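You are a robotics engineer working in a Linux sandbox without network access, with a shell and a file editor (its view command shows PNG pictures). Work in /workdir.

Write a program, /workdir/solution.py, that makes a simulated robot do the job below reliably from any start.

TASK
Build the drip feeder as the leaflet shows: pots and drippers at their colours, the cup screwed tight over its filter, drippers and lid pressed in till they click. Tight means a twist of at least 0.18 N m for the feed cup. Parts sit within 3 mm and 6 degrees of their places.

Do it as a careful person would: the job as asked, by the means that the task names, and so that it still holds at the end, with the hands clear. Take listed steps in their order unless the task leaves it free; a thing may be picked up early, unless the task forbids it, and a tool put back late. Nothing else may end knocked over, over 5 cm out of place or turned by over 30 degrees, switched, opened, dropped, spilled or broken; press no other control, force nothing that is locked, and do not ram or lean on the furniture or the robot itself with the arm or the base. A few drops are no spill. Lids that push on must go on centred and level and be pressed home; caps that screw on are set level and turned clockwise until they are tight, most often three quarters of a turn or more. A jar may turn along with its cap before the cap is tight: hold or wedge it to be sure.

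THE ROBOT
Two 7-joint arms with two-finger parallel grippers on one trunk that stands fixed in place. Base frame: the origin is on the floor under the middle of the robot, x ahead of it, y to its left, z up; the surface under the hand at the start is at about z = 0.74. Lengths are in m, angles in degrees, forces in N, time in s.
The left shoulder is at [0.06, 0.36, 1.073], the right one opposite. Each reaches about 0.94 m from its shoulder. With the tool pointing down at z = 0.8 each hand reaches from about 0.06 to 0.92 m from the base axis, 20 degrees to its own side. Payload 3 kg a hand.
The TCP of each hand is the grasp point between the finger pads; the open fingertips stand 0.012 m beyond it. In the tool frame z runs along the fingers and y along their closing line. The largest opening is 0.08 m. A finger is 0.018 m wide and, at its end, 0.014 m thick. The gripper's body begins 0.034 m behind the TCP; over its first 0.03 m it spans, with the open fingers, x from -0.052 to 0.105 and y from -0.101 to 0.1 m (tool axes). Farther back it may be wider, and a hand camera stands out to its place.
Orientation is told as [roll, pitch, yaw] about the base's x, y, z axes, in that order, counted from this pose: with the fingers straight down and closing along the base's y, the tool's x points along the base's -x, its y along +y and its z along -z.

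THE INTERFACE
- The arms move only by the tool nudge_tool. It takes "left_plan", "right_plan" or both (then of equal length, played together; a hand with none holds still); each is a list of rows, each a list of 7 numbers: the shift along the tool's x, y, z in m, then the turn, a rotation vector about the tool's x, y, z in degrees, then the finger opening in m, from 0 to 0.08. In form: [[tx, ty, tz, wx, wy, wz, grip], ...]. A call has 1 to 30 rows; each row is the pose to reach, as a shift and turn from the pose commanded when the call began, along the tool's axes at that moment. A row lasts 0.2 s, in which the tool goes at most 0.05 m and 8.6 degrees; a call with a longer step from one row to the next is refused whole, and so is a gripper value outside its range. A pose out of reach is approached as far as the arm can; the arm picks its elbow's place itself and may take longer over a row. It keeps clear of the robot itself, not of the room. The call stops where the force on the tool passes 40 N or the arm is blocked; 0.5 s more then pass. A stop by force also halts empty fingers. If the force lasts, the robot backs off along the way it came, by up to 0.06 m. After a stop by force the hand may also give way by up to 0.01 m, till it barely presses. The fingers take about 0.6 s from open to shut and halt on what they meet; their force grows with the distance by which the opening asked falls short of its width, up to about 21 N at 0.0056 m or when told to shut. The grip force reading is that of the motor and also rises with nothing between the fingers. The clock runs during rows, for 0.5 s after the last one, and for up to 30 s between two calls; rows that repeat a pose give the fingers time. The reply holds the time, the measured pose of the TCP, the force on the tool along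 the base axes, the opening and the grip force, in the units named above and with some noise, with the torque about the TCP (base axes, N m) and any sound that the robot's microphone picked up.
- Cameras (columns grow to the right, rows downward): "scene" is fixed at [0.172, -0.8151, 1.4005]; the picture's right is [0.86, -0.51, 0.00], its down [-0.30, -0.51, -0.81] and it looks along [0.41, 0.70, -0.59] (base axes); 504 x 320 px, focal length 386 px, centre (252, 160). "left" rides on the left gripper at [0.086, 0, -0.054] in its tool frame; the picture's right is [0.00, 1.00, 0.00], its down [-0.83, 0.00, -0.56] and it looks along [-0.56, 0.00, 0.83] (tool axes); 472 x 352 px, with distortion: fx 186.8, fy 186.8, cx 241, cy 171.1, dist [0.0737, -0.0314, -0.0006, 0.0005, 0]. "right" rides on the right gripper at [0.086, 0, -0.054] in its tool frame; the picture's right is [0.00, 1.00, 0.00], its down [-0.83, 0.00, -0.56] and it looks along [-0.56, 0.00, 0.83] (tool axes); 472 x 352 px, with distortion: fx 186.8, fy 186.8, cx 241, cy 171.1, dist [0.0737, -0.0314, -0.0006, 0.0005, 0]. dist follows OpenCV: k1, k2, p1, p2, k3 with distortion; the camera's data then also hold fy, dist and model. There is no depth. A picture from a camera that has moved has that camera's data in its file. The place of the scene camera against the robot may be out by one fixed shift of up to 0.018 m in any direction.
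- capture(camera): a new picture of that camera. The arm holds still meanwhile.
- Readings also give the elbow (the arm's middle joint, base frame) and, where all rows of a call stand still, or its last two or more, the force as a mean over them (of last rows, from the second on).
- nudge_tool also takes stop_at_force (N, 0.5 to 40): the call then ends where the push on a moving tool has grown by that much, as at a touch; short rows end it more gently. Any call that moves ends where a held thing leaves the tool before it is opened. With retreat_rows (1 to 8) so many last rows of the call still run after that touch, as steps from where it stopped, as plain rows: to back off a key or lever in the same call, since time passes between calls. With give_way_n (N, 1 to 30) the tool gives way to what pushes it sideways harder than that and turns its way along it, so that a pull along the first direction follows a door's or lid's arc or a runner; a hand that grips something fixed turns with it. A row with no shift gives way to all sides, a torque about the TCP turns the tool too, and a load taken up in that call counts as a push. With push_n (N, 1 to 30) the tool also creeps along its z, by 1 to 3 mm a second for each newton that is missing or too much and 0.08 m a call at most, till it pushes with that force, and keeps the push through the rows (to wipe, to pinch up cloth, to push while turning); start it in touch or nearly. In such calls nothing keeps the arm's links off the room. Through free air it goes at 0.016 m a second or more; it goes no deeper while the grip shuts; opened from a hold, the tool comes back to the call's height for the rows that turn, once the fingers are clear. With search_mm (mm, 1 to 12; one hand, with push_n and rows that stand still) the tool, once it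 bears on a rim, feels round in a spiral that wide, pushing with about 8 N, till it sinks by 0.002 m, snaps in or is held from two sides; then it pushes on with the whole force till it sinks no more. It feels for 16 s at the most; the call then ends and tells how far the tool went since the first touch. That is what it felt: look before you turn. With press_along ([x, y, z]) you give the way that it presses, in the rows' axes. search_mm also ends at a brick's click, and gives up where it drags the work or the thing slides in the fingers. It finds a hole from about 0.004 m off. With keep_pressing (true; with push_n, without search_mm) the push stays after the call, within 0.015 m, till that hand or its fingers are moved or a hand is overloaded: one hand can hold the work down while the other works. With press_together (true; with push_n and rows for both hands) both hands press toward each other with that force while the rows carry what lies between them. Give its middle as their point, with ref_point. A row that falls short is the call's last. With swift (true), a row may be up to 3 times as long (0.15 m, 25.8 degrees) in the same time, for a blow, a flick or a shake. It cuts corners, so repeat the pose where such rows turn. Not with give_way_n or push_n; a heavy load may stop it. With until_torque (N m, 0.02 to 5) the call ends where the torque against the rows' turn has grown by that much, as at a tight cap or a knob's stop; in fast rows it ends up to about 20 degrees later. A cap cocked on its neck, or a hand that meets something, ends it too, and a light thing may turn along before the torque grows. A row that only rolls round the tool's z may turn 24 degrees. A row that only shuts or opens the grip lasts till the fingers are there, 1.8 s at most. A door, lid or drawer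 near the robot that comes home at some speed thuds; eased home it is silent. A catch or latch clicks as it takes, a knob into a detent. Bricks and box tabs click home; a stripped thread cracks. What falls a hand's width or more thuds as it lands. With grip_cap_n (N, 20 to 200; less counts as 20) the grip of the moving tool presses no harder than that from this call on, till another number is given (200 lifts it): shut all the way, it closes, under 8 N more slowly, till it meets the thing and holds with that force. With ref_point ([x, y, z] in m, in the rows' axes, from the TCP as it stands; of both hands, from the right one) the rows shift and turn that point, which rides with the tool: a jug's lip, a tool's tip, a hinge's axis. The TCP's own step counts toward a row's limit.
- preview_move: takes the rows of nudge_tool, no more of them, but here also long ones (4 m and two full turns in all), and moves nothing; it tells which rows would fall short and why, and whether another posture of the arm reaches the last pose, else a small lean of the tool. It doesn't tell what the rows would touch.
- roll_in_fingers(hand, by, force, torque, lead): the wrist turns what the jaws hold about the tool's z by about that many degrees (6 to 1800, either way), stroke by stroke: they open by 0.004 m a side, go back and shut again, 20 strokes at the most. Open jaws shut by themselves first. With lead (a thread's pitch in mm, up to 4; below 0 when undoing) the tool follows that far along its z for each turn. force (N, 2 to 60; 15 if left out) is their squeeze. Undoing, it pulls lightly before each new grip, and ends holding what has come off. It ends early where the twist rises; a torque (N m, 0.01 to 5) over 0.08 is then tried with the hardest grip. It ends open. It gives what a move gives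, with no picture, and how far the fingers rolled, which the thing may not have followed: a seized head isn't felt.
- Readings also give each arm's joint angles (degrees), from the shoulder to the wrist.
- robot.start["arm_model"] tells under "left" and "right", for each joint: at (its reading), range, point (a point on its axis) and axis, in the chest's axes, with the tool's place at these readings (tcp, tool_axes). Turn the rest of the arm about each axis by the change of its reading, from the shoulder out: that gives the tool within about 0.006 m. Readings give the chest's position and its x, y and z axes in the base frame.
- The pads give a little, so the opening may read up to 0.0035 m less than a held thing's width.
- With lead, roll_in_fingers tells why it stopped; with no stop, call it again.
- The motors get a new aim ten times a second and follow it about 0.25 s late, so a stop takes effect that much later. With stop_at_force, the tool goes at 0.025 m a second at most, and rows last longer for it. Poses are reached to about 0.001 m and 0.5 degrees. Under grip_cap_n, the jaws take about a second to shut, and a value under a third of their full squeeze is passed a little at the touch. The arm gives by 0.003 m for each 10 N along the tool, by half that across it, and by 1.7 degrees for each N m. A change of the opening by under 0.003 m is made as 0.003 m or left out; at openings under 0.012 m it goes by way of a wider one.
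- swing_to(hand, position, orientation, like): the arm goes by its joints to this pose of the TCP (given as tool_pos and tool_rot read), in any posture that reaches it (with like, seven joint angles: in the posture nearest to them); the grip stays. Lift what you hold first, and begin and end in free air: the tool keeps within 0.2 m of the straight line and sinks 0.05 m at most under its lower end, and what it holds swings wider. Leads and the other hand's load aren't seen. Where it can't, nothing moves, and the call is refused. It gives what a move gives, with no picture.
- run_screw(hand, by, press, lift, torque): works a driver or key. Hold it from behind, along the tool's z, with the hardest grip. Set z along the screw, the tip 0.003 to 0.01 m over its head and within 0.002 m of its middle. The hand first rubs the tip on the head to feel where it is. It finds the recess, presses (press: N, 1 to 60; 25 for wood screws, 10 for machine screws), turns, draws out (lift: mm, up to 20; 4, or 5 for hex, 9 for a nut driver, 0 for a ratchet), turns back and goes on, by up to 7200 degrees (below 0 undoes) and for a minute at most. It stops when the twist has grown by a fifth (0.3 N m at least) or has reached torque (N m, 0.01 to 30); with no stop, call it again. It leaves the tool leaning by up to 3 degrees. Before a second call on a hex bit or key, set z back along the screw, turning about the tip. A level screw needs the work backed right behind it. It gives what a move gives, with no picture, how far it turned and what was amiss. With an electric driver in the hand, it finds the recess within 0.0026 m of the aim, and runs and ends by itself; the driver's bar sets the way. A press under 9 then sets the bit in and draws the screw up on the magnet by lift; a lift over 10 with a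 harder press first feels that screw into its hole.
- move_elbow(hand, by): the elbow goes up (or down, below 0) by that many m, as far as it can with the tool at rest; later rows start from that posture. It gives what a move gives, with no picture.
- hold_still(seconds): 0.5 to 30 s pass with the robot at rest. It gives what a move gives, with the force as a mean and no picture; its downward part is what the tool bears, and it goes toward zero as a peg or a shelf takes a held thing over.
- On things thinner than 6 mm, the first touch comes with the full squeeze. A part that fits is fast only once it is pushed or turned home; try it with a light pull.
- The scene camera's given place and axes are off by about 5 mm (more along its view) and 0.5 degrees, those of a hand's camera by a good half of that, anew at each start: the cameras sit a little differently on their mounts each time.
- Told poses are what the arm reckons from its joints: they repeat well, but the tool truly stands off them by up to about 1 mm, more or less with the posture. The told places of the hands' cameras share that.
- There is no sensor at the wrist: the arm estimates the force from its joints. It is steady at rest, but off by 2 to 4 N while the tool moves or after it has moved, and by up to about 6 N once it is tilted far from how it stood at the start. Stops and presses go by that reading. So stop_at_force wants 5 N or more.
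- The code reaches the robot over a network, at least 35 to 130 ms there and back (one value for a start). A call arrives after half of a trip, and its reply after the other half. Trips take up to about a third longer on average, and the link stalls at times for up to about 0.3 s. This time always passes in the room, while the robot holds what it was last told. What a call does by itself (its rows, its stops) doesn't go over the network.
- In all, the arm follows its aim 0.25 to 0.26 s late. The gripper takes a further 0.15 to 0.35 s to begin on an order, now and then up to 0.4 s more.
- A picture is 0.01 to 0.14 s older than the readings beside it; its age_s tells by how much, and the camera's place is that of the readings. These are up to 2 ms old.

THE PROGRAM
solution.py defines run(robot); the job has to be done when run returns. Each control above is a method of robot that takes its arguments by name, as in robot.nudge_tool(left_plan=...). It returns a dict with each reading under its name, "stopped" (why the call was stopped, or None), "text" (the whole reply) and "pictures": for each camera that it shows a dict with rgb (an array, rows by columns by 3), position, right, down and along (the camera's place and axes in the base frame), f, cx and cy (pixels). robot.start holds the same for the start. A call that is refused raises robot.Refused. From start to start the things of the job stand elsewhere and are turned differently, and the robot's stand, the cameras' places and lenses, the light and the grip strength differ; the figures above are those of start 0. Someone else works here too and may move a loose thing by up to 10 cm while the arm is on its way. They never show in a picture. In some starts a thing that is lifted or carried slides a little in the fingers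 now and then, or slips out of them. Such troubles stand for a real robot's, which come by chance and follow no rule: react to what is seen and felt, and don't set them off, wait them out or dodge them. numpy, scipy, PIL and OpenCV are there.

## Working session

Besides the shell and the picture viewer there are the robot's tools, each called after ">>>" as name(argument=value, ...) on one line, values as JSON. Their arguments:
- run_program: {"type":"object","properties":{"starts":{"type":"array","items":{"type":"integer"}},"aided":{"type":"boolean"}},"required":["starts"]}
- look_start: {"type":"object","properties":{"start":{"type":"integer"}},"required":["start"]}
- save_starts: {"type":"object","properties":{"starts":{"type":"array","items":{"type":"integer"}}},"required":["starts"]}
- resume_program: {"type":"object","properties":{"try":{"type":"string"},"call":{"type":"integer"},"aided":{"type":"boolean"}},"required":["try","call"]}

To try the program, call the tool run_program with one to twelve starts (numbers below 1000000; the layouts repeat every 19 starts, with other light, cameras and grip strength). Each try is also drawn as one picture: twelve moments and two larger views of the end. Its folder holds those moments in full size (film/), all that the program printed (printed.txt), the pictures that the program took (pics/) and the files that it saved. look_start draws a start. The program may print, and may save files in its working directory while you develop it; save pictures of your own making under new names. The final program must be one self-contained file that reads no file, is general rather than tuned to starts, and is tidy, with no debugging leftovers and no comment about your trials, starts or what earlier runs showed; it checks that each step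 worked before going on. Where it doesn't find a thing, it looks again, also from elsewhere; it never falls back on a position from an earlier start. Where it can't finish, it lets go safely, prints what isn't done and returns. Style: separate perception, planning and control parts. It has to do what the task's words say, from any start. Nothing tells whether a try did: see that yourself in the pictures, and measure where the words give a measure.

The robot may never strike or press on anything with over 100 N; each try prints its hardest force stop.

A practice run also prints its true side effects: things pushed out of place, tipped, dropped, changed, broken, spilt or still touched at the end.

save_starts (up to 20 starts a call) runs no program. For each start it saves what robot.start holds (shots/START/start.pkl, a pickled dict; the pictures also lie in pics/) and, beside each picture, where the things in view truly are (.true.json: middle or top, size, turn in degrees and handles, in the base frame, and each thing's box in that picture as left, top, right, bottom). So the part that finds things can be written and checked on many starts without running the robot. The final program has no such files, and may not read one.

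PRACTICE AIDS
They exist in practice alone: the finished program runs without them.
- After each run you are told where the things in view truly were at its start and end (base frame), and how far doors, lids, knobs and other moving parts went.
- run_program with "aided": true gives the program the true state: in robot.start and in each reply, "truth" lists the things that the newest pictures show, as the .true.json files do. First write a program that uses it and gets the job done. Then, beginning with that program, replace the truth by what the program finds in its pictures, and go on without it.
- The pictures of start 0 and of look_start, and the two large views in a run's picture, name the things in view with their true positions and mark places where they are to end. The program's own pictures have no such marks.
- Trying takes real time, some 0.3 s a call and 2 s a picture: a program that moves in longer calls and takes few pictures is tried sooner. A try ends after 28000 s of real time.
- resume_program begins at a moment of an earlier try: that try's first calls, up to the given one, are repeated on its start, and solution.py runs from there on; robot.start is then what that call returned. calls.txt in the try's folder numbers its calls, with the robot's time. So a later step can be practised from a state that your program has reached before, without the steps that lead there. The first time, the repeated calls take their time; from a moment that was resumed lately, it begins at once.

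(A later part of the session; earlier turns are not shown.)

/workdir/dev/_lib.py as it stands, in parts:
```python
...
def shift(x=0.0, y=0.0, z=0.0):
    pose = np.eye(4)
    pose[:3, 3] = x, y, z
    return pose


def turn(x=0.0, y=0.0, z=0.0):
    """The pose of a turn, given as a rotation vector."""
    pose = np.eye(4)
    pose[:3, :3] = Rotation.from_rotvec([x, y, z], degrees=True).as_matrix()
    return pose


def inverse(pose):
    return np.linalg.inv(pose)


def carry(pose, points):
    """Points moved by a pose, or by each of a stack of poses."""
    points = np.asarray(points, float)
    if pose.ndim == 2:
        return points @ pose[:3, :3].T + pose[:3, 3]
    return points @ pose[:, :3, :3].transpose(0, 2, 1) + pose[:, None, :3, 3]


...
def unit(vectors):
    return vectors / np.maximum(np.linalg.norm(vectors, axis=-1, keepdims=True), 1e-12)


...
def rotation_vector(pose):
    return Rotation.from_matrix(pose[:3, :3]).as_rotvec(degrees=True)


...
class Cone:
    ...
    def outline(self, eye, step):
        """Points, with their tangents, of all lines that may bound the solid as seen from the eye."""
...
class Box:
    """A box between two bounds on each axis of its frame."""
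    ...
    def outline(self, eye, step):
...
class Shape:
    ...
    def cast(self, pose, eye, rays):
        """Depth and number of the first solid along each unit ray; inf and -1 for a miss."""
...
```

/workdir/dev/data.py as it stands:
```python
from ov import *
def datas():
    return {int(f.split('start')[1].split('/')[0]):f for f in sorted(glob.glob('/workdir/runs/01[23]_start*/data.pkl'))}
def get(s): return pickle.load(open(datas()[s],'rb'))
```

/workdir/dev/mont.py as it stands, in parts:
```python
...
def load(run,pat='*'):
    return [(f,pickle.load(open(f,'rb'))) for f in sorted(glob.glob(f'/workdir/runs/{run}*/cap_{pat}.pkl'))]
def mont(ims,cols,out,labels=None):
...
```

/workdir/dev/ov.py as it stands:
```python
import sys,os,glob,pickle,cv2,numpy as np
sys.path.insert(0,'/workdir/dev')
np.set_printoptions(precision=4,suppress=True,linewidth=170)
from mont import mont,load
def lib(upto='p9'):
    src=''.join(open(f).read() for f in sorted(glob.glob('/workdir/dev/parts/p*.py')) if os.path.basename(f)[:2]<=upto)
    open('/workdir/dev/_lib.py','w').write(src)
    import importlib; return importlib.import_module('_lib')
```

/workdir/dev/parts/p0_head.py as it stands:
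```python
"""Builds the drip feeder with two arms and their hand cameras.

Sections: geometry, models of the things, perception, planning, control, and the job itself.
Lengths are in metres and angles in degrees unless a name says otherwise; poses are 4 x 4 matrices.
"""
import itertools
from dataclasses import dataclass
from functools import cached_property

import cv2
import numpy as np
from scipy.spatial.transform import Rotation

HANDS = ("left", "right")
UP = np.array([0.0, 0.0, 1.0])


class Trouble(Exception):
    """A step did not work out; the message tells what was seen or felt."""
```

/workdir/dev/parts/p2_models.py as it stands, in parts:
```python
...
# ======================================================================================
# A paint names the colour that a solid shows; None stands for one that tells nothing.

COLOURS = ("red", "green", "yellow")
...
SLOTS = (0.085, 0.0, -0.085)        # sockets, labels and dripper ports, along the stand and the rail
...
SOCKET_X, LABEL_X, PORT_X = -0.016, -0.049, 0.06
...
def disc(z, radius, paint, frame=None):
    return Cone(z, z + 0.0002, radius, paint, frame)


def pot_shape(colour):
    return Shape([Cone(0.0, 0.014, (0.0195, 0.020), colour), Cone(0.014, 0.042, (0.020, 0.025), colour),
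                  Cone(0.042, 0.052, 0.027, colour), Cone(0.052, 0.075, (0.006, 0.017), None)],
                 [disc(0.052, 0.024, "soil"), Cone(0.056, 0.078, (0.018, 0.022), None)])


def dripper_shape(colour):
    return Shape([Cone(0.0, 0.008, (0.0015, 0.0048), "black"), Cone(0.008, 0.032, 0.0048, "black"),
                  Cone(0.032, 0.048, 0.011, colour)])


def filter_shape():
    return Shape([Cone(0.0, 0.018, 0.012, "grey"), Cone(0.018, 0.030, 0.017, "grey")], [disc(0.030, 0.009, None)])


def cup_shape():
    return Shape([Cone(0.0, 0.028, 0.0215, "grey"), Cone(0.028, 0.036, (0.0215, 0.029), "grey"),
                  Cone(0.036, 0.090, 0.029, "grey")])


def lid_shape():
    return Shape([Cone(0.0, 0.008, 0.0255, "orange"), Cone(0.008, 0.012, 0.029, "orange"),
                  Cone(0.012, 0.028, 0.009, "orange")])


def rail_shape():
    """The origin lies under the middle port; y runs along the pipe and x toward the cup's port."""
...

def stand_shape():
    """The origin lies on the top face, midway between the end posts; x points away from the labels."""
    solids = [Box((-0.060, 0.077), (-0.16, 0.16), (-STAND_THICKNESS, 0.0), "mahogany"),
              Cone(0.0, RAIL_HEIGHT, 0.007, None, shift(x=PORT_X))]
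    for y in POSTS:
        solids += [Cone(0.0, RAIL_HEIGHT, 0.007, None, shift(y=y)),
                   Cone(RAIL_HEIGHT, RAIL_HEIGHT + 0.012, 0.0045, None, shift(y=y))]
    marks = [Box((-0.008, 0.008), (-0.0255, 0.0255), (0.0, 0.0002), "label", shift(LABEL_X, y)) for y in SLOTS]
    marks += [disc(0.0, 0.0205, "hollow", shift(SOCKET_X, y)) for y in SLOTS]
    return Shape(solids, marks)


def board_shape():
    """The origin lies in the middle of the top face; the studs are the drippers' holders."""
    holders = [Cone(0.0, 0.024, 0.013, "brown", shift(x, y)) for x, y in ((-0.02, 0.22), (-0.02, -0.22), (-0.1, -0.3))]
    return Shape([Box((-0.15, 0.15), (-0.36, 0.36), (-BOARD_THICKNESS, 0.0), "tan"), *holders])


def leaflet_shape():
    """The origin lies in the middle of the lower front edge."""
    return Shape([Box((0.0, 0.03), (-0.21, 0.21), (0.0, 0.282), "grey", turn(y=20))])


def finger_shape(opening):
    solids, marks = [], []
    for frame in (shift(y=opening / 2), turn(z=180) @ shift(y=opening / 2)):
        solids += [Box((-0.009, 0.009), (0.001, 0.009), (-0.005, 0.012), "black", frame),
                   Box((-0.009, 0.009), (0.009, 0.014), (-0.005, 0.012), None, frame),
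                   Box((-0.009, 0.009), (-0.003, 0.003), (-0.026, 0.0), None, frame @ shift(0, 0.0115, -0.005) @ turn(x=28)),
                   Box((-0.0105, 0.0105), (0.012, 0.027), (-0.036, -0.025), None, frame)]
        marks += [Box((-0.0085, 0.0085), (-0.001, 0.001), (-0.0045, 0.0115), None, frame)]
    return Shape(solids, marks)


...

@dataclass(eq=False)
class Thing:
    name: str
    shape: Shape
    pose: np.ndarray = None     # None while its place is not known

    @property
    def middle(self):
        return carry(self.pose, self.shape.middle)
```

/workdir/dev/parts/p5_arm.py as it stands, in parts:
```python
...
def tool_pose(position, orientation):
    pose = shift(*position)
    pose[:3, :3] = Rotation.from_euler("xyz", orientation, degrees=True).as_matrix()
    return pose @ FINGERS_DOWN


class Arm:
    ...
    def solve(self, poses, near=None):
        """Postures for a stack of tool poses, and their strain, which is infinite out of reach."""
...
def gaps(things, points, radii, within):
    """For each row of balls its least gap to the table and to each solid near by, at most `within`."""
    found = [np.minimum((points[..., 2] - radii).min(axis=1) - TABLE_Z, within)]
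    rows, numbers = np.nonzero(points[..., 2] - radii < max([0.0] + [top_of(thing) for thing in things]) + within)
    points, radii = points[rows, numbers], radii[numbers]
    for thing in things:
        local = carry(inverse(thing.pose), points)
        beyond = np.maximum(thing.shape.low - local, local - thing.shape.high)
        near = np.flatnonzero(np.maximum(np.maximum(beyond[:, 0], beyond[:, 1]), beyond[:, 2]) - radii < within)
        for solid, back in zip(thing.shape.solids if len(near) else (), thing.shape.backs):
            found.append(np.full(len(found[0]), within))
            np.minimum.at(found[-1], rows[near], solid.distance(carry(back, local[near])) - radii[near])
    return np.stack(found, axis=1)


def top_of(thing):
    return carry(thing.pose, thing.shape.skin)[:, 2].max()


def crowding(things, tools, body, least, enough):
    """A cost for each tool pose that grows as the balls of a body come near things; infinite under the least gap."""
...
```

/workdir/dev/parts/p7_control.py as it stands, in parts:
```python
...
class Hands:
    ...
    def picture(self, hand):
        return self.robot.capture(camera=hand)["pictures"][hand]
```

View /workdir/view/m.png

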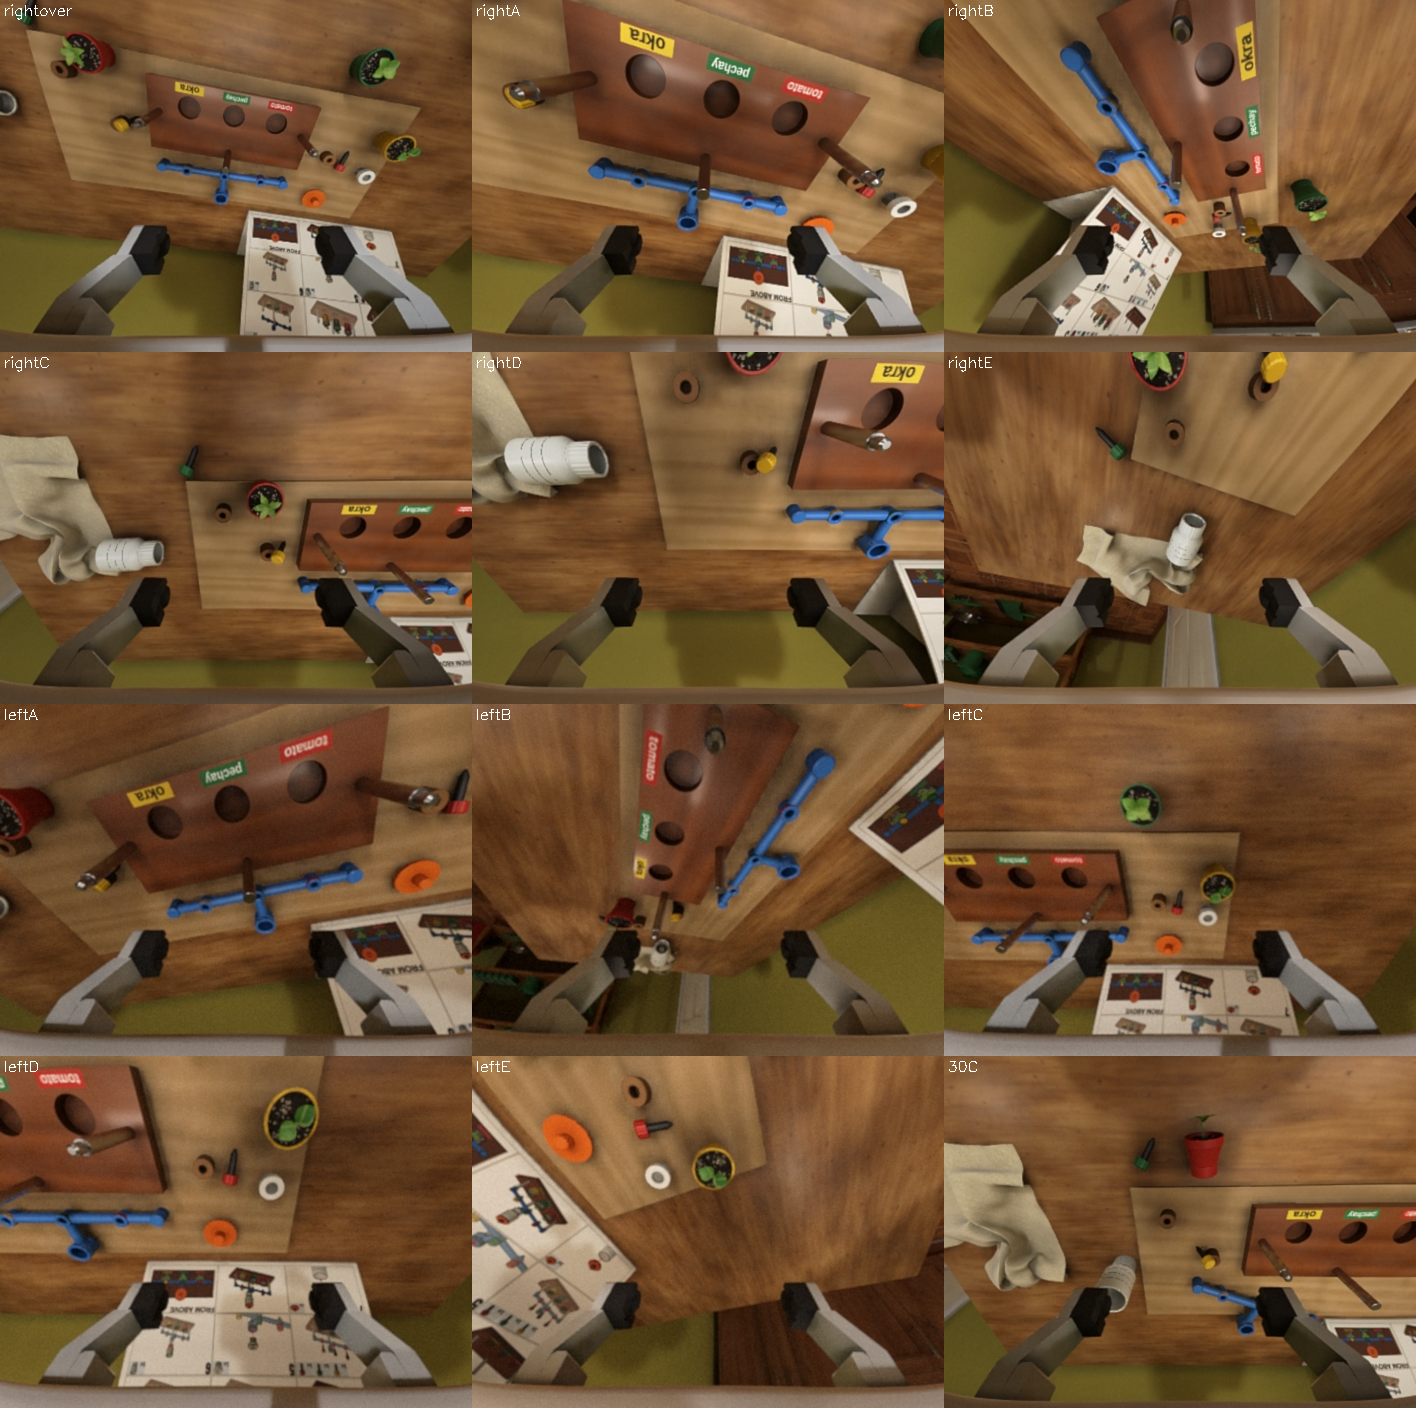

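```bash
cd /workdir; cat > dev/parts/p3_view.py <<'E'
# ======================================================================================
# Perception
# ======================================================================================

def camera_pose(picture):
    pose = shift(*picture["position"])
    axes = np.array([picture["right"], picture["down"], picture["along"]]).T
    pose[:3, :3] = Rotation.from_matrix(axes).as_matrix()
    return pose


class Camera:
    """A hand camera: its told mount, and the error of that mount once it has been measured."""

    def __init__(self, picture, tool):
        self.mount, self.error = inverse(tool) @ camera_pose(picture), np.eye(4)
        self.focal = np.array([picture["f"], picture.get("fy", picture["f"])])
        self.centre = np.array([picture["cx"], picture["cy"]])
        self.size = np.array(picture["rgb"].shape[1::-1])
        lens = np.array([[self.focal[0], 0, self.centre[0]], [0, self.focal[1], self.centre[1]], [0, 0, 1]])
        self.warp = cv2.initUndistortRectifyMap(lens, np.array(picture.get("dist", np.zeros(5))), None, lens,
                                                tuple(self.size), cv2.CV_32FC2)[0]
        self.filled = ((self.warp > 0.5) & (self.warp < self.size - 1.5)).all(axis=2)
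        self.balance = np.ones(3, np.float32)


class View:
    """One picture of a hand camera, freed of distortion."""

    def __init__(self, camera, picture, opening):
        self.camera, self.told = camera, camera_pose(picture)
        self.tool = self.told @ inverse(camera.mount)
        self.fingers = Thing("fingers", finger_shape(opening), self.tool)
        self.rgb = cv2.remap(picture["rgb"].astype(np.float32), camera.warp, None, cv2.INTER_CUBIC,
                             borderMode=cv2.BORDER_REPLICATE)

    @property
    def pose(self):
        return self.told @ self.camera.error

    @property
    def eye(self):
        return self.pose[:3, 3]

    def project(self, points):
        local = carry(inverse(self.pose), points)
        return local[..., :2] / np.maximum(local[..., 2:], 1e-3) * self.camera.focal + self.camera.centre

    def rays(self, pixels):
        flat = (pixels - self.camera.centre) / self.camera.focal
        return unit(np.c_[flat, np.ones(len(flat))]) @ self.pose[:3, :3].T

    def on_level(self, pixels, z):
        rays = self.rays(pixels)
        return self.eye + rays * (z - self.eye[2]) / np.minimum(rays[:, 2:], -1e-3)


def sample(image, pixels):
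    """Values of an image at a two-dimensional array of pixel places; zero outside."""
    return cv2.remap(image, np.clip(pixels, -9, 9999).astype(np.float32), None, cv2.INTER_LINEAR)


E
cat >> dev/data.py <<'E'
def views_of(L,D):
    st=D['start']; cams={h:L.Camera(st['pictures'][h],L.tool_pose(st[h+'_tool_pos'],st[h+'_tool_rot'])) for h in L.HANDS}
    V=[]
    for p in D['views']:
        v=L.View(cams[p['hand']],p,p['opening']); v.hand=p['hand']; v.tag=p['hand'][0]+p['tag']; V.append(v)
    return cams,V
def true_things(L,T):
    out={}
    sh={'feed cup':L.cup_shape(),'feed filter':L.filter_shape(),'orange cup lid':L.lid_shape()}
    for c in L.COLOURS: sh[c+' seedling pot']=L.pot_shape(c); sh[c+' dripper']=L.dripper_shape(c)
    for n,s in sh.items():
        if n in T and T[n]['tilt']<3: out[n]=L.Thing(n,s,L.shift(*(np.array(T[n]['centre'])-s.middle*[0,0,1])))
    s=L.rail_shape(); t=T['blue feed rail']; out['rail']=L.Thing('rail',s,L.shift(*t['centre'])@L.turn(z=t['yaw']+90)@L.shift(-0.033,0,-0.017))
    c=T['feeder stand']['centre']; bx=round((c[0]+.0535)/.01)*.01
    out['stand']=L.Thing('stand',L.stand_shape(),L.shift(bx-0.062,c[1],0.773)); out['board']=L.Thing('board',L.board_shape(),L.shift(bx,c[1],0.749))
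    return out
def labels(L,v,things):
    h,w=v.rgb.shape[:2]; px=np.stack(np.meshgrid(np.arange(w),np.arange(h)),-1).reshape(-1,2).astype(float); r=v.rays(px)
    best=np.full(len(px),np.inf); lab=np.full(len(px),'',object)
    for t in things:
        d,k=t.shape.cast(t.pose,v.eye,r); m=d<best; best[m]=d[m]
        names=np.array([t.name.split()[-1]+':'+str(s.paint) for s in t.shape.seen],object); lab[m]=names[k[m]]
    return lab.reshape(h,w)
E
cat > dev/c1.py <<'E'
from data import *
L=lib()
S={}
for s in datas():
    D=get(s); cams,V=views_of(L,D); T=true_things(L,D['truth'])
    for v in V:
        if v.tag[1] not in 'ACDE': continue
        lab=labels(L,v,[*T.values(),v.fingers]); img=cv2.GaussianBlur(v.rgb,(0,0),0.8)
        P=v.on_level(np.stack(np.meshgrid(np.arange(472),np.arange(352)),-1).reshape(-1,2).astype(float),0.74).reshape(352,472,3)-T['board'].pose[:3,3]
        lab[(lab=='')&(abs(P[...,0]+.1)<.25)&(abs(P[...,1])<.45)]='table'
        lab[(lab=='')&(abs(P[...,0]+.06)<.06)&(abs(P[...,1]+.6)<.05)]='muslin'
        lab[(lab=='')&(abs(P[...,0]-.25)<.06)&(abs(P[...,1]-.26)<.1)]='leaflet'
        for n in set(lab.ravel()):
            m=cv2.erode(((lab==n)&v.camera.filled).astype(np.uint8),np.ones((5,5),np.uint8))>0
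            if m.sum(): x=img[m]; S.setdefault((s,v.hand),{}).setdefault(n,[]).append(x[np.random.permutation(len(x))[:400]])
S={k:{n:np.vstack(x) for n,x in d.items()} for k,d in S.items()}
pickle.dump(S,open('/workdir/dev/colours.pkl','wb'))
for k,d in S.items():
    print(k,' '.join(f"{n}{np.median(d[n],0).round().astype(int)}" for n in('board:tan','table','leaflet','fingers:None','fingers:black','cup:grey','filter:grey') if n in d))
E
cd dev; time python3 c1.py; python3 -c "import matplotlib; print(matplotlib.__version__)"
```

```text
(22, 'right') board:tan[112  87  54] table[111  79  46] leaflet[71 57 46] fingers:None[67 57 37] fingers:black[20 17 12] cup:grey[80 73 60] filter:grey[84 74 62]
(22, 'left') board:tan[157 121  77] table[124  85  50] leaflet[183 165 138] fingers:None[112  96  73] fingers:black[41 37 32] cup:grey[121 108  86] filter:grey[194 185 168]
(19, 'right') board:tan[148 113  70] table[131  90  50] leaflet[84 65 52] fingers:None[85 69 42] fingers:black[24 19 13] cup:grey[114 105  88] filter:grey[95 76 55]
(19, 'left') board:tan[157 132  87] table[124  93  54] leaflet[149 143 130] fingers:None[149 151 141] fingers:black[47 46 40] cup:grey[128 124 102] filter:grey[157 155 134]
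(23, 'right') board:tan[130  96  57] table[118  79  44] leaflet[94 67 53] fingers:None[81 62 39] fingers:black[24 19 12] cup:grey[80 73 59]
(23, 'left') board:tan[146 111  70] table[109  72  41] leaflet[165 145 122] fingers:None[87 70 50] fingers:black[29 26 22] cup:grey[111  98  76]
(24, 'right') board:tan[120  89  54] table[106  67  34] leaflet[93 68 60] fingers:None[83 63 36] fingers:black[32 26 21] cup:grey[94 79 60] filter:grey[82 66 50]
(24, 'left') board:tan[130  98  62] table[111  71  41] leaflet[173 153 130] fingers:None[111  96  76] fingers:black[33 28 25] cup:grey[103  89  70] filter:grey[120 105  89]
(25, 'right') board:tan[100  79  51] table[82 55 32] leaflet[67 47 46] fingers:None[59 49 33] fingers:black[19 18 16] cup:grey[68 63 52] filter:grey[90 80 68]
(25, 'left') board:tan[131 105  70] table[115  81  50] leaflet[149 140 125] fingers:None[77 70 56] fingers:black[24 23 21] cup:grey[104 101  91] filter:grey[168 164 153]
(28, 'right') board:tan[141 106  63] table[115  76  41] leaflet[81 62 52] fingers:None[74 58 37] fingers:black[22 17 11] cup:grey[121 112  95] filter:grey[110  90  65]
(28, 'left') board:tan[138 106  65] table[119  80  45] leaflet[186 170 141] fingers:None[131 121 103] fingers:black[35 31 26] cup:grey[97 88 70] filter:grey[148 132 106]
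(30, 'right') board:tan[129  98  59] table[112  74  40] leaflet[72 54 42] fingers:None[74 59 36] fingers:black[23 19 12] cup:grey[116 106  91] filter:grey[88 70 50]
(30, 'left') board:tan[138 106  66] table[110  73  41] leaflet[185 170 144] fingers:None[113 105  87] fingers:black[31 27 24] cup:grey[99 89 67] filter:grey[184 171 144]
(32, 'right') board:tan[128 103  68] table[90 60 34] leaflet[74 58 49] fingers:None[77 65 46] fingers:black[25 23 21] cup:grey[80 72 60]
(32, 'left') board:tan[127 104  70] table[107  76  49] leaflet[154 146 131] fingers:None[93 84 73] fingers:black[28 27 27] cup:grey[108 108  99]
(33, 'right') board:tan[144 111  69] table[127  86  49] leaflet[79 59 50] fingers:None[85 68 46] fingers:black[24 18 13] filter:grey[141 125 105]
(33, 'left') board:tan[135 100  61] table[106  69  38] leaflet[124 106  90] fingers:None[115 104  89] fingers:black[30 25 21] filter:grey[193 179 157]
(35, 'right') board:tan[129 100  61] table[111  75  43] leaflet[179 167 152] fingers:None[87 73 50] fingers:black[27 24 20] cup:grey[94 84 68] filter:grey[86 76 65]
(35, 'left') board:tan[161 123  77] table[121  81  46] leaflet[186 166 137] fingers:None[112  97  76] fingers:black[32 29 24] cup:grey[116 104  82] filter:grey[162 150 131]
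(37, 'right') board:tan[135 102  63] table[105  67  35] leaflet[67 50 43] fingers:None[93 78 60] fingers:black[32 27 23] cup:grey[108 105  92] filter:grey[105  90  71]
(37, 'left') board:tan[128  91  54] table[118  75  40] leaflet[161 139 114] fingers:None[104  88  68] fingers:black[30 24 20] cup:grey[112  97  79] filter:grey[158 138 116]
real	0m23.898s
user	0m46.871s
sys	0m0.442s
Traceback (most recent call last):
  File "<string>", line 1, in <module>
    import matplotlib; print(matplotlib.__version__)
    ^^^^^^^^^^^^^^^^^
ModuleNotFoundError: No module named 'matplotlib'
```

```bash
cd /workdir/dev; cat > c2.py <<'E'
from data import *
S=pickle.load(open('colours.pkl','rb')); A={}
for k,d in S.items():
    b=np.median(d['board:tan'],0); g=np.array([135,103,63.])/b
    for n,x in d.items(): A.setdefault(n,[]).append(x*g)
A={n:np.vstack(x) for n,x in A.items()}
names=['table','board:tan','stand:mahogany','board:brown','muslin','cup:grey','filter:grey','pot:red','lid:orange','pot:yellow','pot:green','dripper:green','dripper:red','dripper:yellow','rail:blue','pot:None','stand:label','stand:None','fingers:black','dripper:black']
ims=[]
for n in names:
    x=A.get(n,np.zeros((1,3))).clip(1,300).astype(np.float32); hsv=cv2.cvtColor(x[None]/255,cv2.COLOR_RGB2HSV)[0]; h=(hsv[:,0]+40)%360-40
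    print(f'{n:16s}',len(x),'H',np.percentile(h,[2,10,50,90,98]).round(),'S',np.percentile(hsv[:,1],[2,10,50,90,98]).round(2),'V',(255*np.percentile(hsv[:,2],[2,10,50,90,98])).round())
    H=np.histogram2d(hsv[:,1],h,bins=[100,140],range=[[0,1],[-20,120]])[0]; H=(np.log1p(H)/np.log1p(H.max()+1)*255).astype(np.uint8)
    im=cv2.applyColorMap(cv2.resize(H[::-1],None,fx=2,fy=2,interpolation=0),cv2.COLORMAP_INFERNO)[:,:,::-1].copy()
    im[::40,:]=70; im[:,::40]=70; ims.append(im)
mont(ims,5,'../view/m.png',names)
E
python3 c2.py
```

```text
table            35200 H [26. 26. 28. 30. 31.] S [0.46 0.53 0.63 0.71 0.75] V [ 64.  83. 113. 145. 169.]
board:tan        35200 H [30. 32. 33. 34. 35.] S [0.46 0.49 0.53 0.57 0.61] V [ 78. 104. 135. 160. 177.]
stand:mahogany   26400 H [19. 20. 21. 23. 27.] S [0.45 0.56 0.7  0.76 0.8 ] V [ 57.  78. 106. 136. 153.]
board:brown      22981 H [20. 25. 27. 29. 37.] S [0.56 0.58 0.63 0.83 0.91] V [ 17.  31.  83. 127. 144.]
muslin           13200 H [35. 37. 40. 42. 44.] S [0.25 0.28 0.35 0.47 0.51] V [ 67.  84. 115. 157. 177.]
cup:grey         16213 H [34. 36. 40. 49. 60.] S [0.1  0.15 0.24 0.39 0.48] V [ 25.  55. 103. 147. 164.]
filter:grey      4493 H [29. 32. 37. 42. 45.] S [0.12 0.16 0.24 0.42 0.5 ] V [ 45.  62. 135. 195. 218.]
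pot:red          4077 H [ 5.  6.  8. 13. 24.] S [0.5  0.7  0.89 0.93 0.95] V [ 40.  49.  69. 107. 143.]
lid:orange       20164 H [16. 18. 21. 23. 25.] S [0.73 0.83 0.87 0.92 0.96] V [106. 137. 181. 206. 219.]
pot:yellow       2562 H [32. 33. 36. 39. 42.] S [0.73 0.82 0.89 0.93 0.94] V [ 56.  67.  87. 116. 152.]
pot:green        5891 H [ 38.  65.  89. 110. 117.] S [0.41 0.52 0.6  0.69 0.75] V [16. 21. 33. 54. 80.]
dripper:green    1 H [0. 0. 0. 0. 0.] S [0. 0. 0. 0. 0.] V [1. 1. 1. 1. 1.]
dripper:red      2090 H [ 5.  5.  6. 16. 32.] S [0.54 0.69 0.8  0.84 0.87] V [ 81. 105. 157. 178. 181.]
dripper:yellow   2040 H [32. 35. 42. 46. 46.] S [0.56 0.73 0.8  0.87 0.91] V [ 80. 105. 178. 210. 217.]
rail:blue        27530 H [ 11. 201. 214. 220. 255.] S [0.08 0.27 0.58 0.67 0.84] V [ 30.  44.  90. 150. 178.]
pot:None         20875 H [15. 29. 67. 87. 96.] S [0.27 0.34 0.52 0.67 0.77] V [ 19.  28.  94. 153. 181.]
stand:label      25393 H [  6.   8.  44. 104. 119.] S [0.18 0.26 0.64 0.77 0.81] V [ 83. 111. 168. 219. 240.]
stand:None       24952 H [18. 20. 25. 32. 39.] S [0.16 0.35 0.65 0.76 0.8 ] V [ 44.  53.  76. 106. 150.]
fingers:black    35200 H [22. 27. 33. 46. 62.] S [0.08 0.14 0.31 0.63 0.74] V [ 10.  17.  29. 101. 157.]
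dripper:black    1 H [0. 0. 0. 0. 0.] S [0. 0. 0. 0. 0.] V [1. 1. 1. 1. 1.]
```

View /workdir/view/m.png

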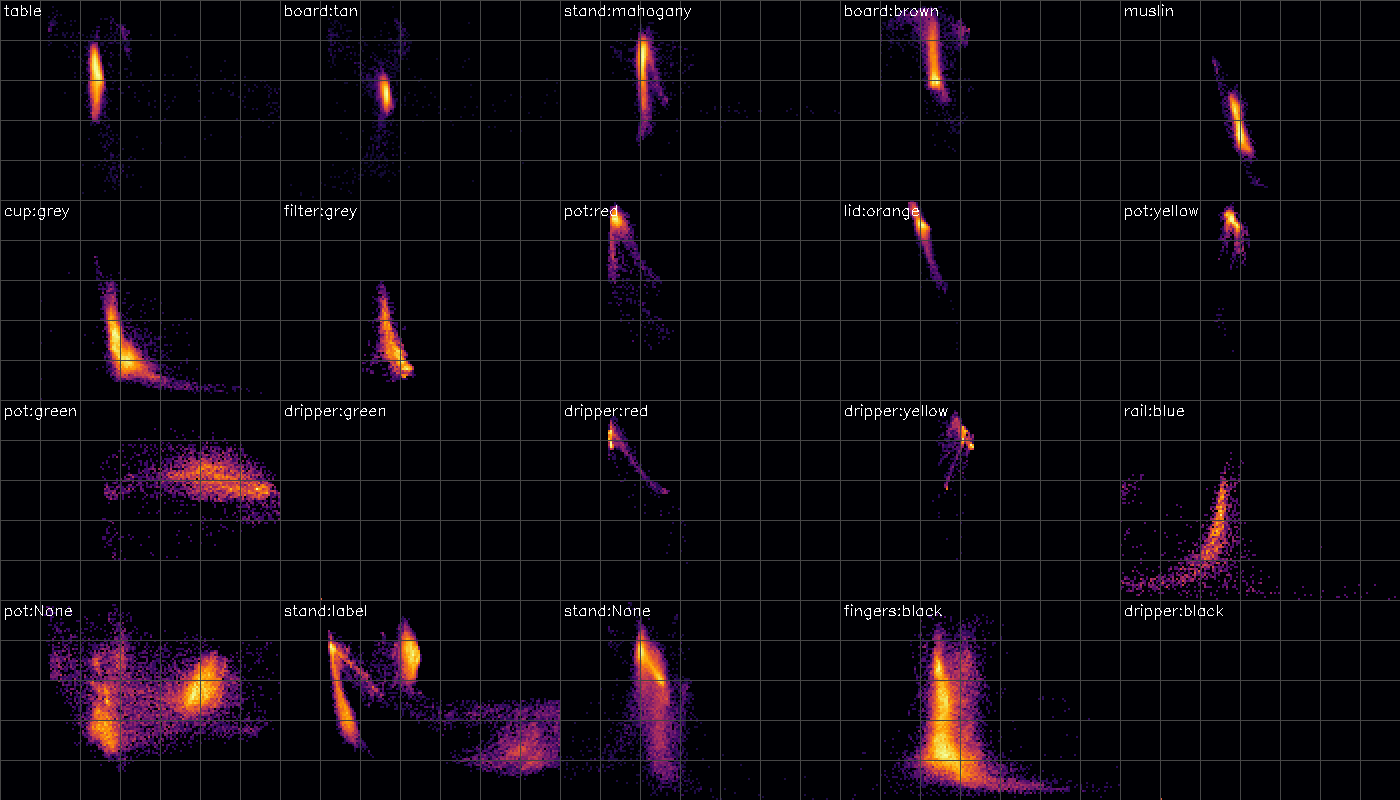

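```bash
cd /workdir/dev/parts
python3 - <<'E'
s=open('p3_view.py').read()
s=s.replace('''def camera_pose(picture):''','''BOARD_RGB = np.float32([135, 103, 63])      # pictures are balanced so that the board shows this colour


def ramp(values, zero, one):
    return np.clip((values - zero) / (one - zero), 0.0, 1.0)


# How much a pixel looks like each paint, from its hue (-40 to 320), saturation (to 1) and value (to 255).
PAINTS = {
    "red": lambda h, s, v: ramp(h, 16.5, 12) * ramp(h, -30, -15) * ramp(s, 0.4, 0.55),
    "green": lambda h, s, v: ramp(h - 0.45 * np.minimum(v, 90), 44, 60) * ramp(h, 185, 165) * ramp(s, 0.2, 0.35),
    "yellow": lambda h, s, v: ramp(h + 50 * s, 67, 75) * ramp(h, 28.5, 31.5) * ramp(h, 54, 49) * ramp(s, 0.45, 0.6),
    "orange": lambda h, s, v: ramp(h, 9, 13) * ramp(h, 30, 26) * ramp(s, 0.73, 0.81) * ramp(v, 55, 95),
    "blue": lambda h, s, v: ramp(h, 150, 185) * ramp(h, 290, 250) * ramp(s, 0.05, 0.3),
    "grey": lambda h, s, v: ramp(s, 0.5, 0.22) * ramp(v, 25, 50),
    "print": lambda h, s, v: ramp(s, 0.45, 0.3) * ramp(v, 70, 110),
    "black": lambda h, s, v: ramp(v + 45 * s, 100, 60),
    "mahogany": lambda h, s, v: ramp(h, 27.5, 23.5) * ramp(h, 11, 15),
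    "tan": lambda h, s, v: ramp(h, 29, 32) * ramp(h, 42, 37) * ramp(s, 0.38, 0.45) * ramp(s, 0.68, 0.6),
    "brown": lambda h, s, v: ramp(h, 32.5, 29.5) * ramp(h, 16, 21),
    "hollow": lambda h, s, v: 2 * np.log(255 / np.maximum(v, 10)),
    "label": lambda h, s, v: np.max([PAINTS[colour](h, s, v) for colour in COLOURS], axis=0),
}


def camera_pose(picture):''')
s=s.replace('''                             borderMode=cv2.BORDER_REPLICATE)
''','''                             borderMode=cv2.BORDER_REPLICATE)
        self.maps = {}

    def paint(self, name):
        key = name, self.camera.balance.tobytes()
        if key not in self.maps:
            smooth = np.maximum(cv2.GaussianBlur(self.rgb, (0, 0), 0.7) * self.camera.balance, 1.0)
            hue, saturation, value = cv2.split(cv2.cvtColor(smooth, cv2.COLOR_RGB2HSV))
            self.maps[key] = PAINTS[name]((hue + 40) % 360 - 40, saturation, value).astype(np.float32)
        return self.maps[key]
''')
s=s.replace('''    def on_level(self, pixels, z):''','''    def frames(self, pixels):
        """Whether the pixels lie in the picture and above the strip that the palm fills."""
        return ((pixels > 14) & (pixels < self.camera.size - (14, 40))).all(axis=-1)

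    def on_level(self, pixels, z):''')
s=s.replace('''        self.filled = ((self.warp > 0.5) & (self.warp < self.size - 1.5)).all(axis=2)
''','')
open('p3_view.py','w').write(s)
s=open('p2_models.py').read()
s=s[:s.index('@dataclass(eq=False)')]+'''@dataclass(eq=False)
class Thing:
    name: str
    shape: Shape
    pose: np.ndarray = None     # None while its place is not known
    rests: tuple = (0,)         # tilts at which it lies still on a level surface
    round: bool = False         # whether a turn about its own z leaves it the same

    @property
    def middle(self):
        return carry(self.pose, self.shape.middle)

    @property
    def axis(self):
        return self.pose[:3, 2]

    @property
    def heights(self):
        z = carry(self.pose, self.shape.skin)[:, 2]
        return z.min(), z.max()

    def at(self, pose):
        return replace(self, pose=pose)


'''
s=s.replace('''# A paint names the colour that a solid shows; None stands for one that tells nothing.''','''# A paint names the colour that a solid shows; None stands for a part whose look is unclear.''')
s=s.replace('''[disc(0.052, 0.024, "soil"), ''','''[disc(0.052, 0.024, None), ''')
s=s.replace('''Box((-0.009, 0.009), (0.009, 0.014), (-0.005, 0.012), None, frame)''','''Box((-0.009, 0.009), (0.009, 0.014), (-0.005, 0.012), "metal", frame)''')
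s=s.replace('''(-0.026, 0.0), None, frame''','''(-0.026, 0.0), "metal", frame''')
s=s.replace('(0.0, 0.282), "grey"','(0.0, 0.282), "print"')
s=s.replace('def stand_shape():','def stand_shape(labels=("label",) * 3):')
s=s.replace('''(0.0, 0.0002), "label", shift(LABEL_X, y)) for y in SLOTS]''','''(0.0, 0.0002), paint, shift(LABEL_X, y))
             for y, paint in zip(SLOTS, labels)]''')
open('p2_models.py','w').write(s)
s=open('p0_head.py').read().replace('import dataclass','import dataclass, replace').replace('from functools import cached_property\n','');open('p0_head.py','w').write(s)
s=open('p5_arm.py').read().replace('[top_of(thing) for thing in things]','[thing.heights[1] for thing in things]').replace('''def top_of(thing):
    return carry(thing.pose, thing.shape.skin)[:, 2].max()


''','');open('p5_arm.py','w').write(s)
E
cat > p4_fit.py <<'E'
class Edges:
    """The visible outline of a thing in one view, and where the picture shows it."""

    def __init__(self, thing, view, others, reach):
        self.thing, self.view = thing, view
        self.step = max(0.0012, 3.5 * np.linalg.norm(thing.middle - view.eye) / view.camera.focal[0])
        points, normals, paints = self.predict(others, reach)
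        self.points, self.normals = carry(inverse(thing.pose), points), normals
        self.offsets, self.trust = np.zeros(len(points)), np.zeros(len(points))
        pixels = view.project(points)
        for paint in set(paints):
            chosen = paints == paint
            self.offsets[chosen], self.trust[chosen] = self.measure(pixels[chosen], normals[chosen], paint, reach)
        self.found = pixels + self.offsets[:, None] * normals

    def predict(self, others, reach):
        """Points where a solid borders on another paint, with outward normals in the picture."""
        thing, view, solids = self.thing, self.view, self.thing.shape.seen
        lines = []
        for number, solid in enumerate(solids):
            if solid.paint in PAINTS:
                frame = thing.pose @ solid.frame
                points, tangents = solid.outline(carry(inverse(frame), view.eye), self.step)
                lines.append((carry(frame, points), tangents @ frame[:3, :3].T, np.full(len(points), number)))
        points, tangents, owners = map(np.concatenate, zip(*lines))
        pixels = view.project(points)
        normals = unit(view.project(points + 1e-4 * tangents) - pixels)[:, ::-1] * (1, -1)
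        keep = view.frames(pixels)
        points, pixels, normals, owners = points[keep], pixels[keep], normals[keep], owners[keep]

        paints = np.array([solid.paint for solid in solids] + ["nothing"], object)
        rays = view.rays(np.vstack([pixels + 0.8 * normals, pixels - 0.8 * normals]))
        depths, first = (found.reshape(2, -1) for found in thing.shape.cast(thing.pose, view.eye, rays))
        outer, index = (first[0] == owners).astype(int), np.arange(len(points))
        distances, beyond = np.linalg.norm(points - view.eye, axis=1), paints[first[outer, index]]
        keep = (first[1 - outer, index] == owners) & (beyond != paints[owners]) & np.not_equal(beyond, None)
        keep &= depths[outer, index] > distances - 0.003
        normals = (normals * (1 - 2 * outer)[:, None])[keep]
        points, pixels, distances, owners = points[keep], pixels[keep], distances[keep], owners[keep]

        rays = view.rays(np.vstack([pixels + (reach + 1) * normals, pixels - (reach + 1) * normals]))
        keep = np.ones(len(points), bool)
        for other in others if thing is view.fingers else (*others, view.fingers):
            keep &= other.shape.cast(other.pose, view.eye, rays)[0].reshape(2, -1).min(axis=0) > distances - 0.006
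        return points[keep], normals[keep], paints[owners[keep]]

    def measure(self, pixels, normals, paint, reach):
        """Along each normal, the steepest change of colour at which the paint ends."""
        steps = np.arange(-2 * reach - 4, 2 * reach + 5) / 2
        lines = pixels[:, None] + steps[:, None] * normals[:, None]
        sideways = (normals[:, ::-1] * (1, -1))[:, None]
        colours = sum(sample(self.view.rgb, lines + k * sideways) for k in (-1.2, 0.0, 1.2)) / 3
        painted = sample(self.view.paint(paint), lines)
        ending = (painted[:, :-8] + painted[:, 1:-7] - painted[:, 7:-1] - painted[:, 8:]) / 2
        slope = np.linalg.norm(colours[:, 5:-1] + colours[:, 4:-2] - colours[:, 2:-4] - colours[:, 1:-5], axis=2) / 2
        before, here, after = slope[:, :-2], slope[:, 1:-1], slope[:, 2:]
        trust = (here >= before) * (here > after) * ramp(ending, 0.08, 0.4) * ramp(here, 3, 10)
        best = np.argmax(trust * np.sqrt(here) * np.exp(-0.5 * (steps[4:-4] / reach) ** 2), axis=1)
        before, here, after, trust = (a[np.arange(len(best)), best] for a in (before, here, after, trust))
        between = np.clip((after - before) / np.maximum(2 * (2 * here - before - after), 1e-6), -0.5, 0.5)
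        return steps[4:-4][best] + between / 2, trust

    def misses(self):
        return ((self.view.project(carry(self.thing.pose, self.points)) - self.found) * self.normals).sum(axis=1)

    def support(self):
        return self.trust / (1 + (self.misses() / 1.1) ** 4)


@dataclass
class Fit:
    pose: np.ndarray
    seen: float         # length of outline that the pictures bear out
    expected: float     # length of outline that they should show

    @property
    def share(self):
        return self.seen / max(self.expected, 1e-6)

    @property
    def merit(self):
        return self.seen - 0.5 * self.expected


def adjust(apply, spreads, sights, reaches):
    """Least squares over the edges of (thing, view, others) sights; apply(x) sets the unknowns, each 0 +- its spread."""
    x, edges = np.zeros(len(spreads)), []

    def misses(values):
        apply(values * spreads)
        return np.concatenate([edge.misses() for edge in edges])

    for reach in reaches:
        apply(x * spreads)
        edges = [Edges(thing, view, others, reach) for thing, view, others in sights]
        # The errors along one outline go together, so a long one counts for little more than a short one.
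        weights = np.concatenate([edge.trust / (0.1 + edge.trust.sum() / 300) for edge in edges])
        miss = misses(x)
        jacobian = np.stack([(misses(x + 0.01 * axis) - miss) / 0.01 for axis in np.eye(len(x))], axis=1)
        for width in reach * np.array([0.8, 0.4, 0.25]):
            weighted = jacobian.T * weights / (1 + (miss / width) ** 2)
            x = x - np.linalg.solve(weighted @ jacobian + np.eye(len(x)), weighted @ miss + x)
            miss = misses(x)
    return edges


def moved_by(values):
    return shift(*values[:3]) @ turn(*values[3:6])


def fit_pose(thing, views, others, spreads, reaches=(6, 3, 2), frame=None):
    """Fits a thing near its pose. The spreads are shifts and turns in a frame, by default the base axes at its middle."""
    trial = thing.at(thing.pose)
    frame = shift(*thing.middle) if frame is None else frame
    local = inverse(frame) @ thing.pose

    def apply(values):
        trial.pose = frame @ moved_by(values) @ local

    edges = adjust(apply, np.array(spreads, float), [(trial, view, others) for view in views], reaches)
    return Fit(trial.pose, sum(edge.support().sum() * edge.step for edge in edges),
               sum(len(edge.trust) * edge.step for edge in edges))


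def calibrate(views, stand, others):
    """Measures the error of a camera's mount from its finger pads and from several views of the stand."""
    camera, trial = views[0].camera, stand.at(stand.pose)

    def apply(values):
        camera.error = moved_by(values)
        trial.pose = stand.pose @ moved_by(values[6:])

    spreads = np.array([0.004] * 3 + [0.4] * 3 + [0.01, 0.01, 0.0007, 0.1, 0.1, 2.0])
    sights = [(view.fingers, view, ()) for view in views] + [(trial, view, others) for view in views]
    edges = adjust(apply, spreads, sights, (14, 9, 5, 3, 2, 2))
    pads = np.concatenate([edge.support() for edge in edges[:len(views)]])
    return trial.pose, pads.mean(), edges


E
cat > ../t1.py <<'E'
from data import *
L=lib()
def draw(v,edges,box,sc=4,gam=.7):
    x0,y0,x1,y1=[int(a) for a in box]
    im=cv2.resize((255*(v.rgb.clip(0,255)/255)**gam).astype(np.uint8),None,fx=sc,fy=sc,interpolation=cv2.INTER_CUBIC)
    for e in edges:
        p=v.project(L.carry(e.thing.pose,e.points)); s=e.support()
        for a,b,t,u in zip(p,e.found,e.trust,s):
            cv2.circle(im,tuple(int(c) for c in ((a+.5)*sc-.5).round()),1,(0,255,0) if u>.5 else (255,0,255) if t>.3 else (0,128,255),-1)
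    return im[max(0,y0)*sc:y1*sc,max(0,x0)*sc:x1*sc]
def balance(cams,V,T):
    for h,c in cams.items():
        pts=L.carry(T['board'].pose,np.array([[x,y,0] for x in np.linspace(-.14,.14,15) for y in np.linspace(-.35,.35,36) if abs(y)>.18]))
        cols=[]
        for v in V:
            if v.camera is c:
                p=v.project(pts); p=p[v.frames(p)&(p[:,1]<215)]
                if len(p): cols.append(L.sample(v.rgb,p[None])[0])
        c.balance=(L.BOARD_RGB/np.median(np.vstack(cols),0)).astype(np.float32)
if __name__=='__main__':
  for s in datas():
    D=get(s); cams,V=views_of(L,D); T=true_things(L,D['truth']); balance(cams,V,T)
    for h in L.HANDS:
        vs=[v for v in V if v.hand==h]
        P,q,E=L.calibrate(vs,T['stand'],[t for n,t in T.items() if n not in('stand','board')])
        e=cams[h].error; n=len(vs)
        print(s,h[0],(e[:3,3]*1e3).round(1),L.rotation_vector(e).round(2),'stand',((P-T['stand'].pose)[:3,3]*1e3).round(1),L.rotation_vector(P).round(2),round(q,2),np.round([x.support().mean() for x in E[n:]],2))
    if s==33:
        mont([draw(vs[1],[E[1],E[n+1]],(0,0,472,352),3),draw(vs[3],[E[3]],(110,205,370,300),5)],1,'../view/m.png')
E
cd ..; time python3 t1.py
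```

```text
22 l [ 0.8 -1.3 -6. ] [-0.39  0.22 -0.17] stand [ 1.8 -0.6 -0.6] [ 0.04 -0.02  0.07] 0.73 [0.77 0.82 0.76 0.89  nan]
22 r [ 0.3 -0.7  4. ] [0.39 0.31 0.03] stand [ 0.5  1.1 -0.1] [ 0.03 -0.01 -0.01] 0.71 [0.87 0.88 0.8  0.73 0.8   nan]
19 l [-1.7 -1.4 -6.4] [-0.36  0.3  -0.05] stand [ 0.6  1.1 -1.1] [ 0.13 -0.01 -0.07] 0.72 [0.87 0.79 0.79 0.84  nan]
19 r [-1.1 -1.2  0.7] [0.2  0.   0.11] stand [-0.3 -0.1 -0.8] [-0.09  0.01  0.09] 0.71 [0.8  0.87 0.83 0.8  0.89  nan]
23 l [-0.8 -0.4  1.8] [-0.01 -0.2  -0.15] stand [ 0.6 -0.4 -1.1] [0.08 0.09 0.09] 0.73 [0.83 0.81 0.76 0.92  nan]
23 r [3.3 2.9 1.1] [-0.13  0.22  0.24] stand [ 1.5  0.2 -0. ] [-0.    0.   -0.13] 0.65 [0.77 0.8  0.78 0.74 0.76  nan]
24 l [-1.  -4.  -3.6] [-0.25 -0.25 -0.11] stand [ 1.4  0.  -0.8] [ 0.03 -0.05 -0.05] 0.74 [0.82 0.85 0.8  0.91  nan]
24 r [-3.7 -1.7 -1.9] [-0.04 -0.11 -0.06] stand [-0.8  1.6 -0.5] [-0.03  0.03  0.14] 0.72 [0.87 0.85 0.81 0.91 0.9   nan]
25 l [-2.6  0.4  5.5] [-0.29  0.32  0.06] stand [ 2.4 -0.4 -1.2] [-0.07 -0.09 -0.04] 0.75 [0.84 0.75 0.67 0.88  nan]
25 r [1.9 0.4 0.9] [0.06 0.04 0.06] stand [ 0.  -1.1 -1.3] [-0.19  0.   -0.12] 0.7 [0.75 0.79 0.71 0.79 0.75  nan]
28 l [-0.1 -0.8 -5.4] [0.3  0.19 0.1 ] stand [-0.6  0.7 -0.8] [ 0.16  0.   -0.03] 0.74 [0.86 0.83 0.77 0.83  nan]
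28 r [-2.3 -0.6  0.8] [ 0.06  0.08 -0.1 ] stand [-0.4 -0.5 -0.4] [-0.09  0.06  0.07] 0.64 [0.74 0.82 0.74 0.75 0.71  nan]
30 l [-1.3  3.5 -0.6] [ 0.22 -0.08  0.14] stand [-2.8 -1.2 -0.9] [ 0.14  0.07 -0.17] 0.77 [0.79 0.77 0.67 0.77  nan]
30 r [ 2.3 -2.9  0.6] [-0.31 -0.23  0.26] stand [0.7 0.7 0.3] [ 0.   -0.03  0.12] 0.68 [0.79 0.88 0.84 0.8  0.86  nan]
32 l [ 3.4 -0.4 -2. ] [-0.03  0.06 -0.23] stand [ 1.  -0.7 -0.1] [0.02 0.01 0.06] 0.72 [0.87 0.81 0.79 0.92  nan]
32 r [-2.7  1.3  0.8] [-0.03  0.46  0.08] stand [ 0.6  1.2 -0.2] [ 0.03 -0.03  0.03] 0.69 [0.89 0.91 0.87 0.89 0.88  nan]
33 l [ 1.4  1.7 -2. ] [ 0.08 -0.21 -0.1 ] stand [-2.7 -0.3 -1.4] [ 0.22  0.09 -0.07] 0.75 [0.76 0.65 0.68 0.85  nan]
33 r [-0.9 -0.4  0.8] [-0.24  0.22 -0.21] stand [ 1.1 -0.1 -0.6] [ 0.01 -0.04 -0.02] 0.67 [0.84 0.88 0.85 0.85 0.9   nan]
35 l [-3.1  4.4 -0.9] [0.41 0.06 0.56] stand [-1.   0.4 -0.5] [ 0.15  0.04 -0.08] 0.68 [0.78 0.77 0.74 0.93  nan]
35 r [ 1.6 -1.3 -2.1] [-0.11  0.17 -0.49] stand [ 0.  -0.5 -1.2] [-0.09 -0.01  0.05] 0.71 [0.85 0.87 0.82 0.79 0.73  nan]
37 l [ 0.9 -1.2  3.3] [-0.07  0.06  0.  ] stand [ 0.8 -0.6 -1.1] [0.04 0.05 0.03] 0.78 [0.79 0.83 0.72 0.85  nan]
37 r [ 3.3 -1.2 -1.5] [-0.03 -0.24  0.12] stand [ 0.9  0.9 -0.1] [-0.04 -0.06 -0.08] 0.75 [0.64 0.78 0.75 0.76 0.82  nan]/workdir/dev/t1.py:27: RuntimeWarning: Mean of empty slice.
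  print(s,h[0],(e[:3,3]*1e3).round(1),L.rotation_vector(e).round(2),'stand',((P-T['stand'].pose)[:3,3]*1e3).round(1),L.rotation_vector(P).round(2),round(q,2),np.round([x.support().mean() for x in E[n:]],2))
numpy/_core/_methods.py:144: RuntimeWarning: invalid value encountered in scalar divide
  ret = ret.dtype.type(ret / rcount)

real	0m7.515s
user	0m7.628s
sys	0m0.344s
```

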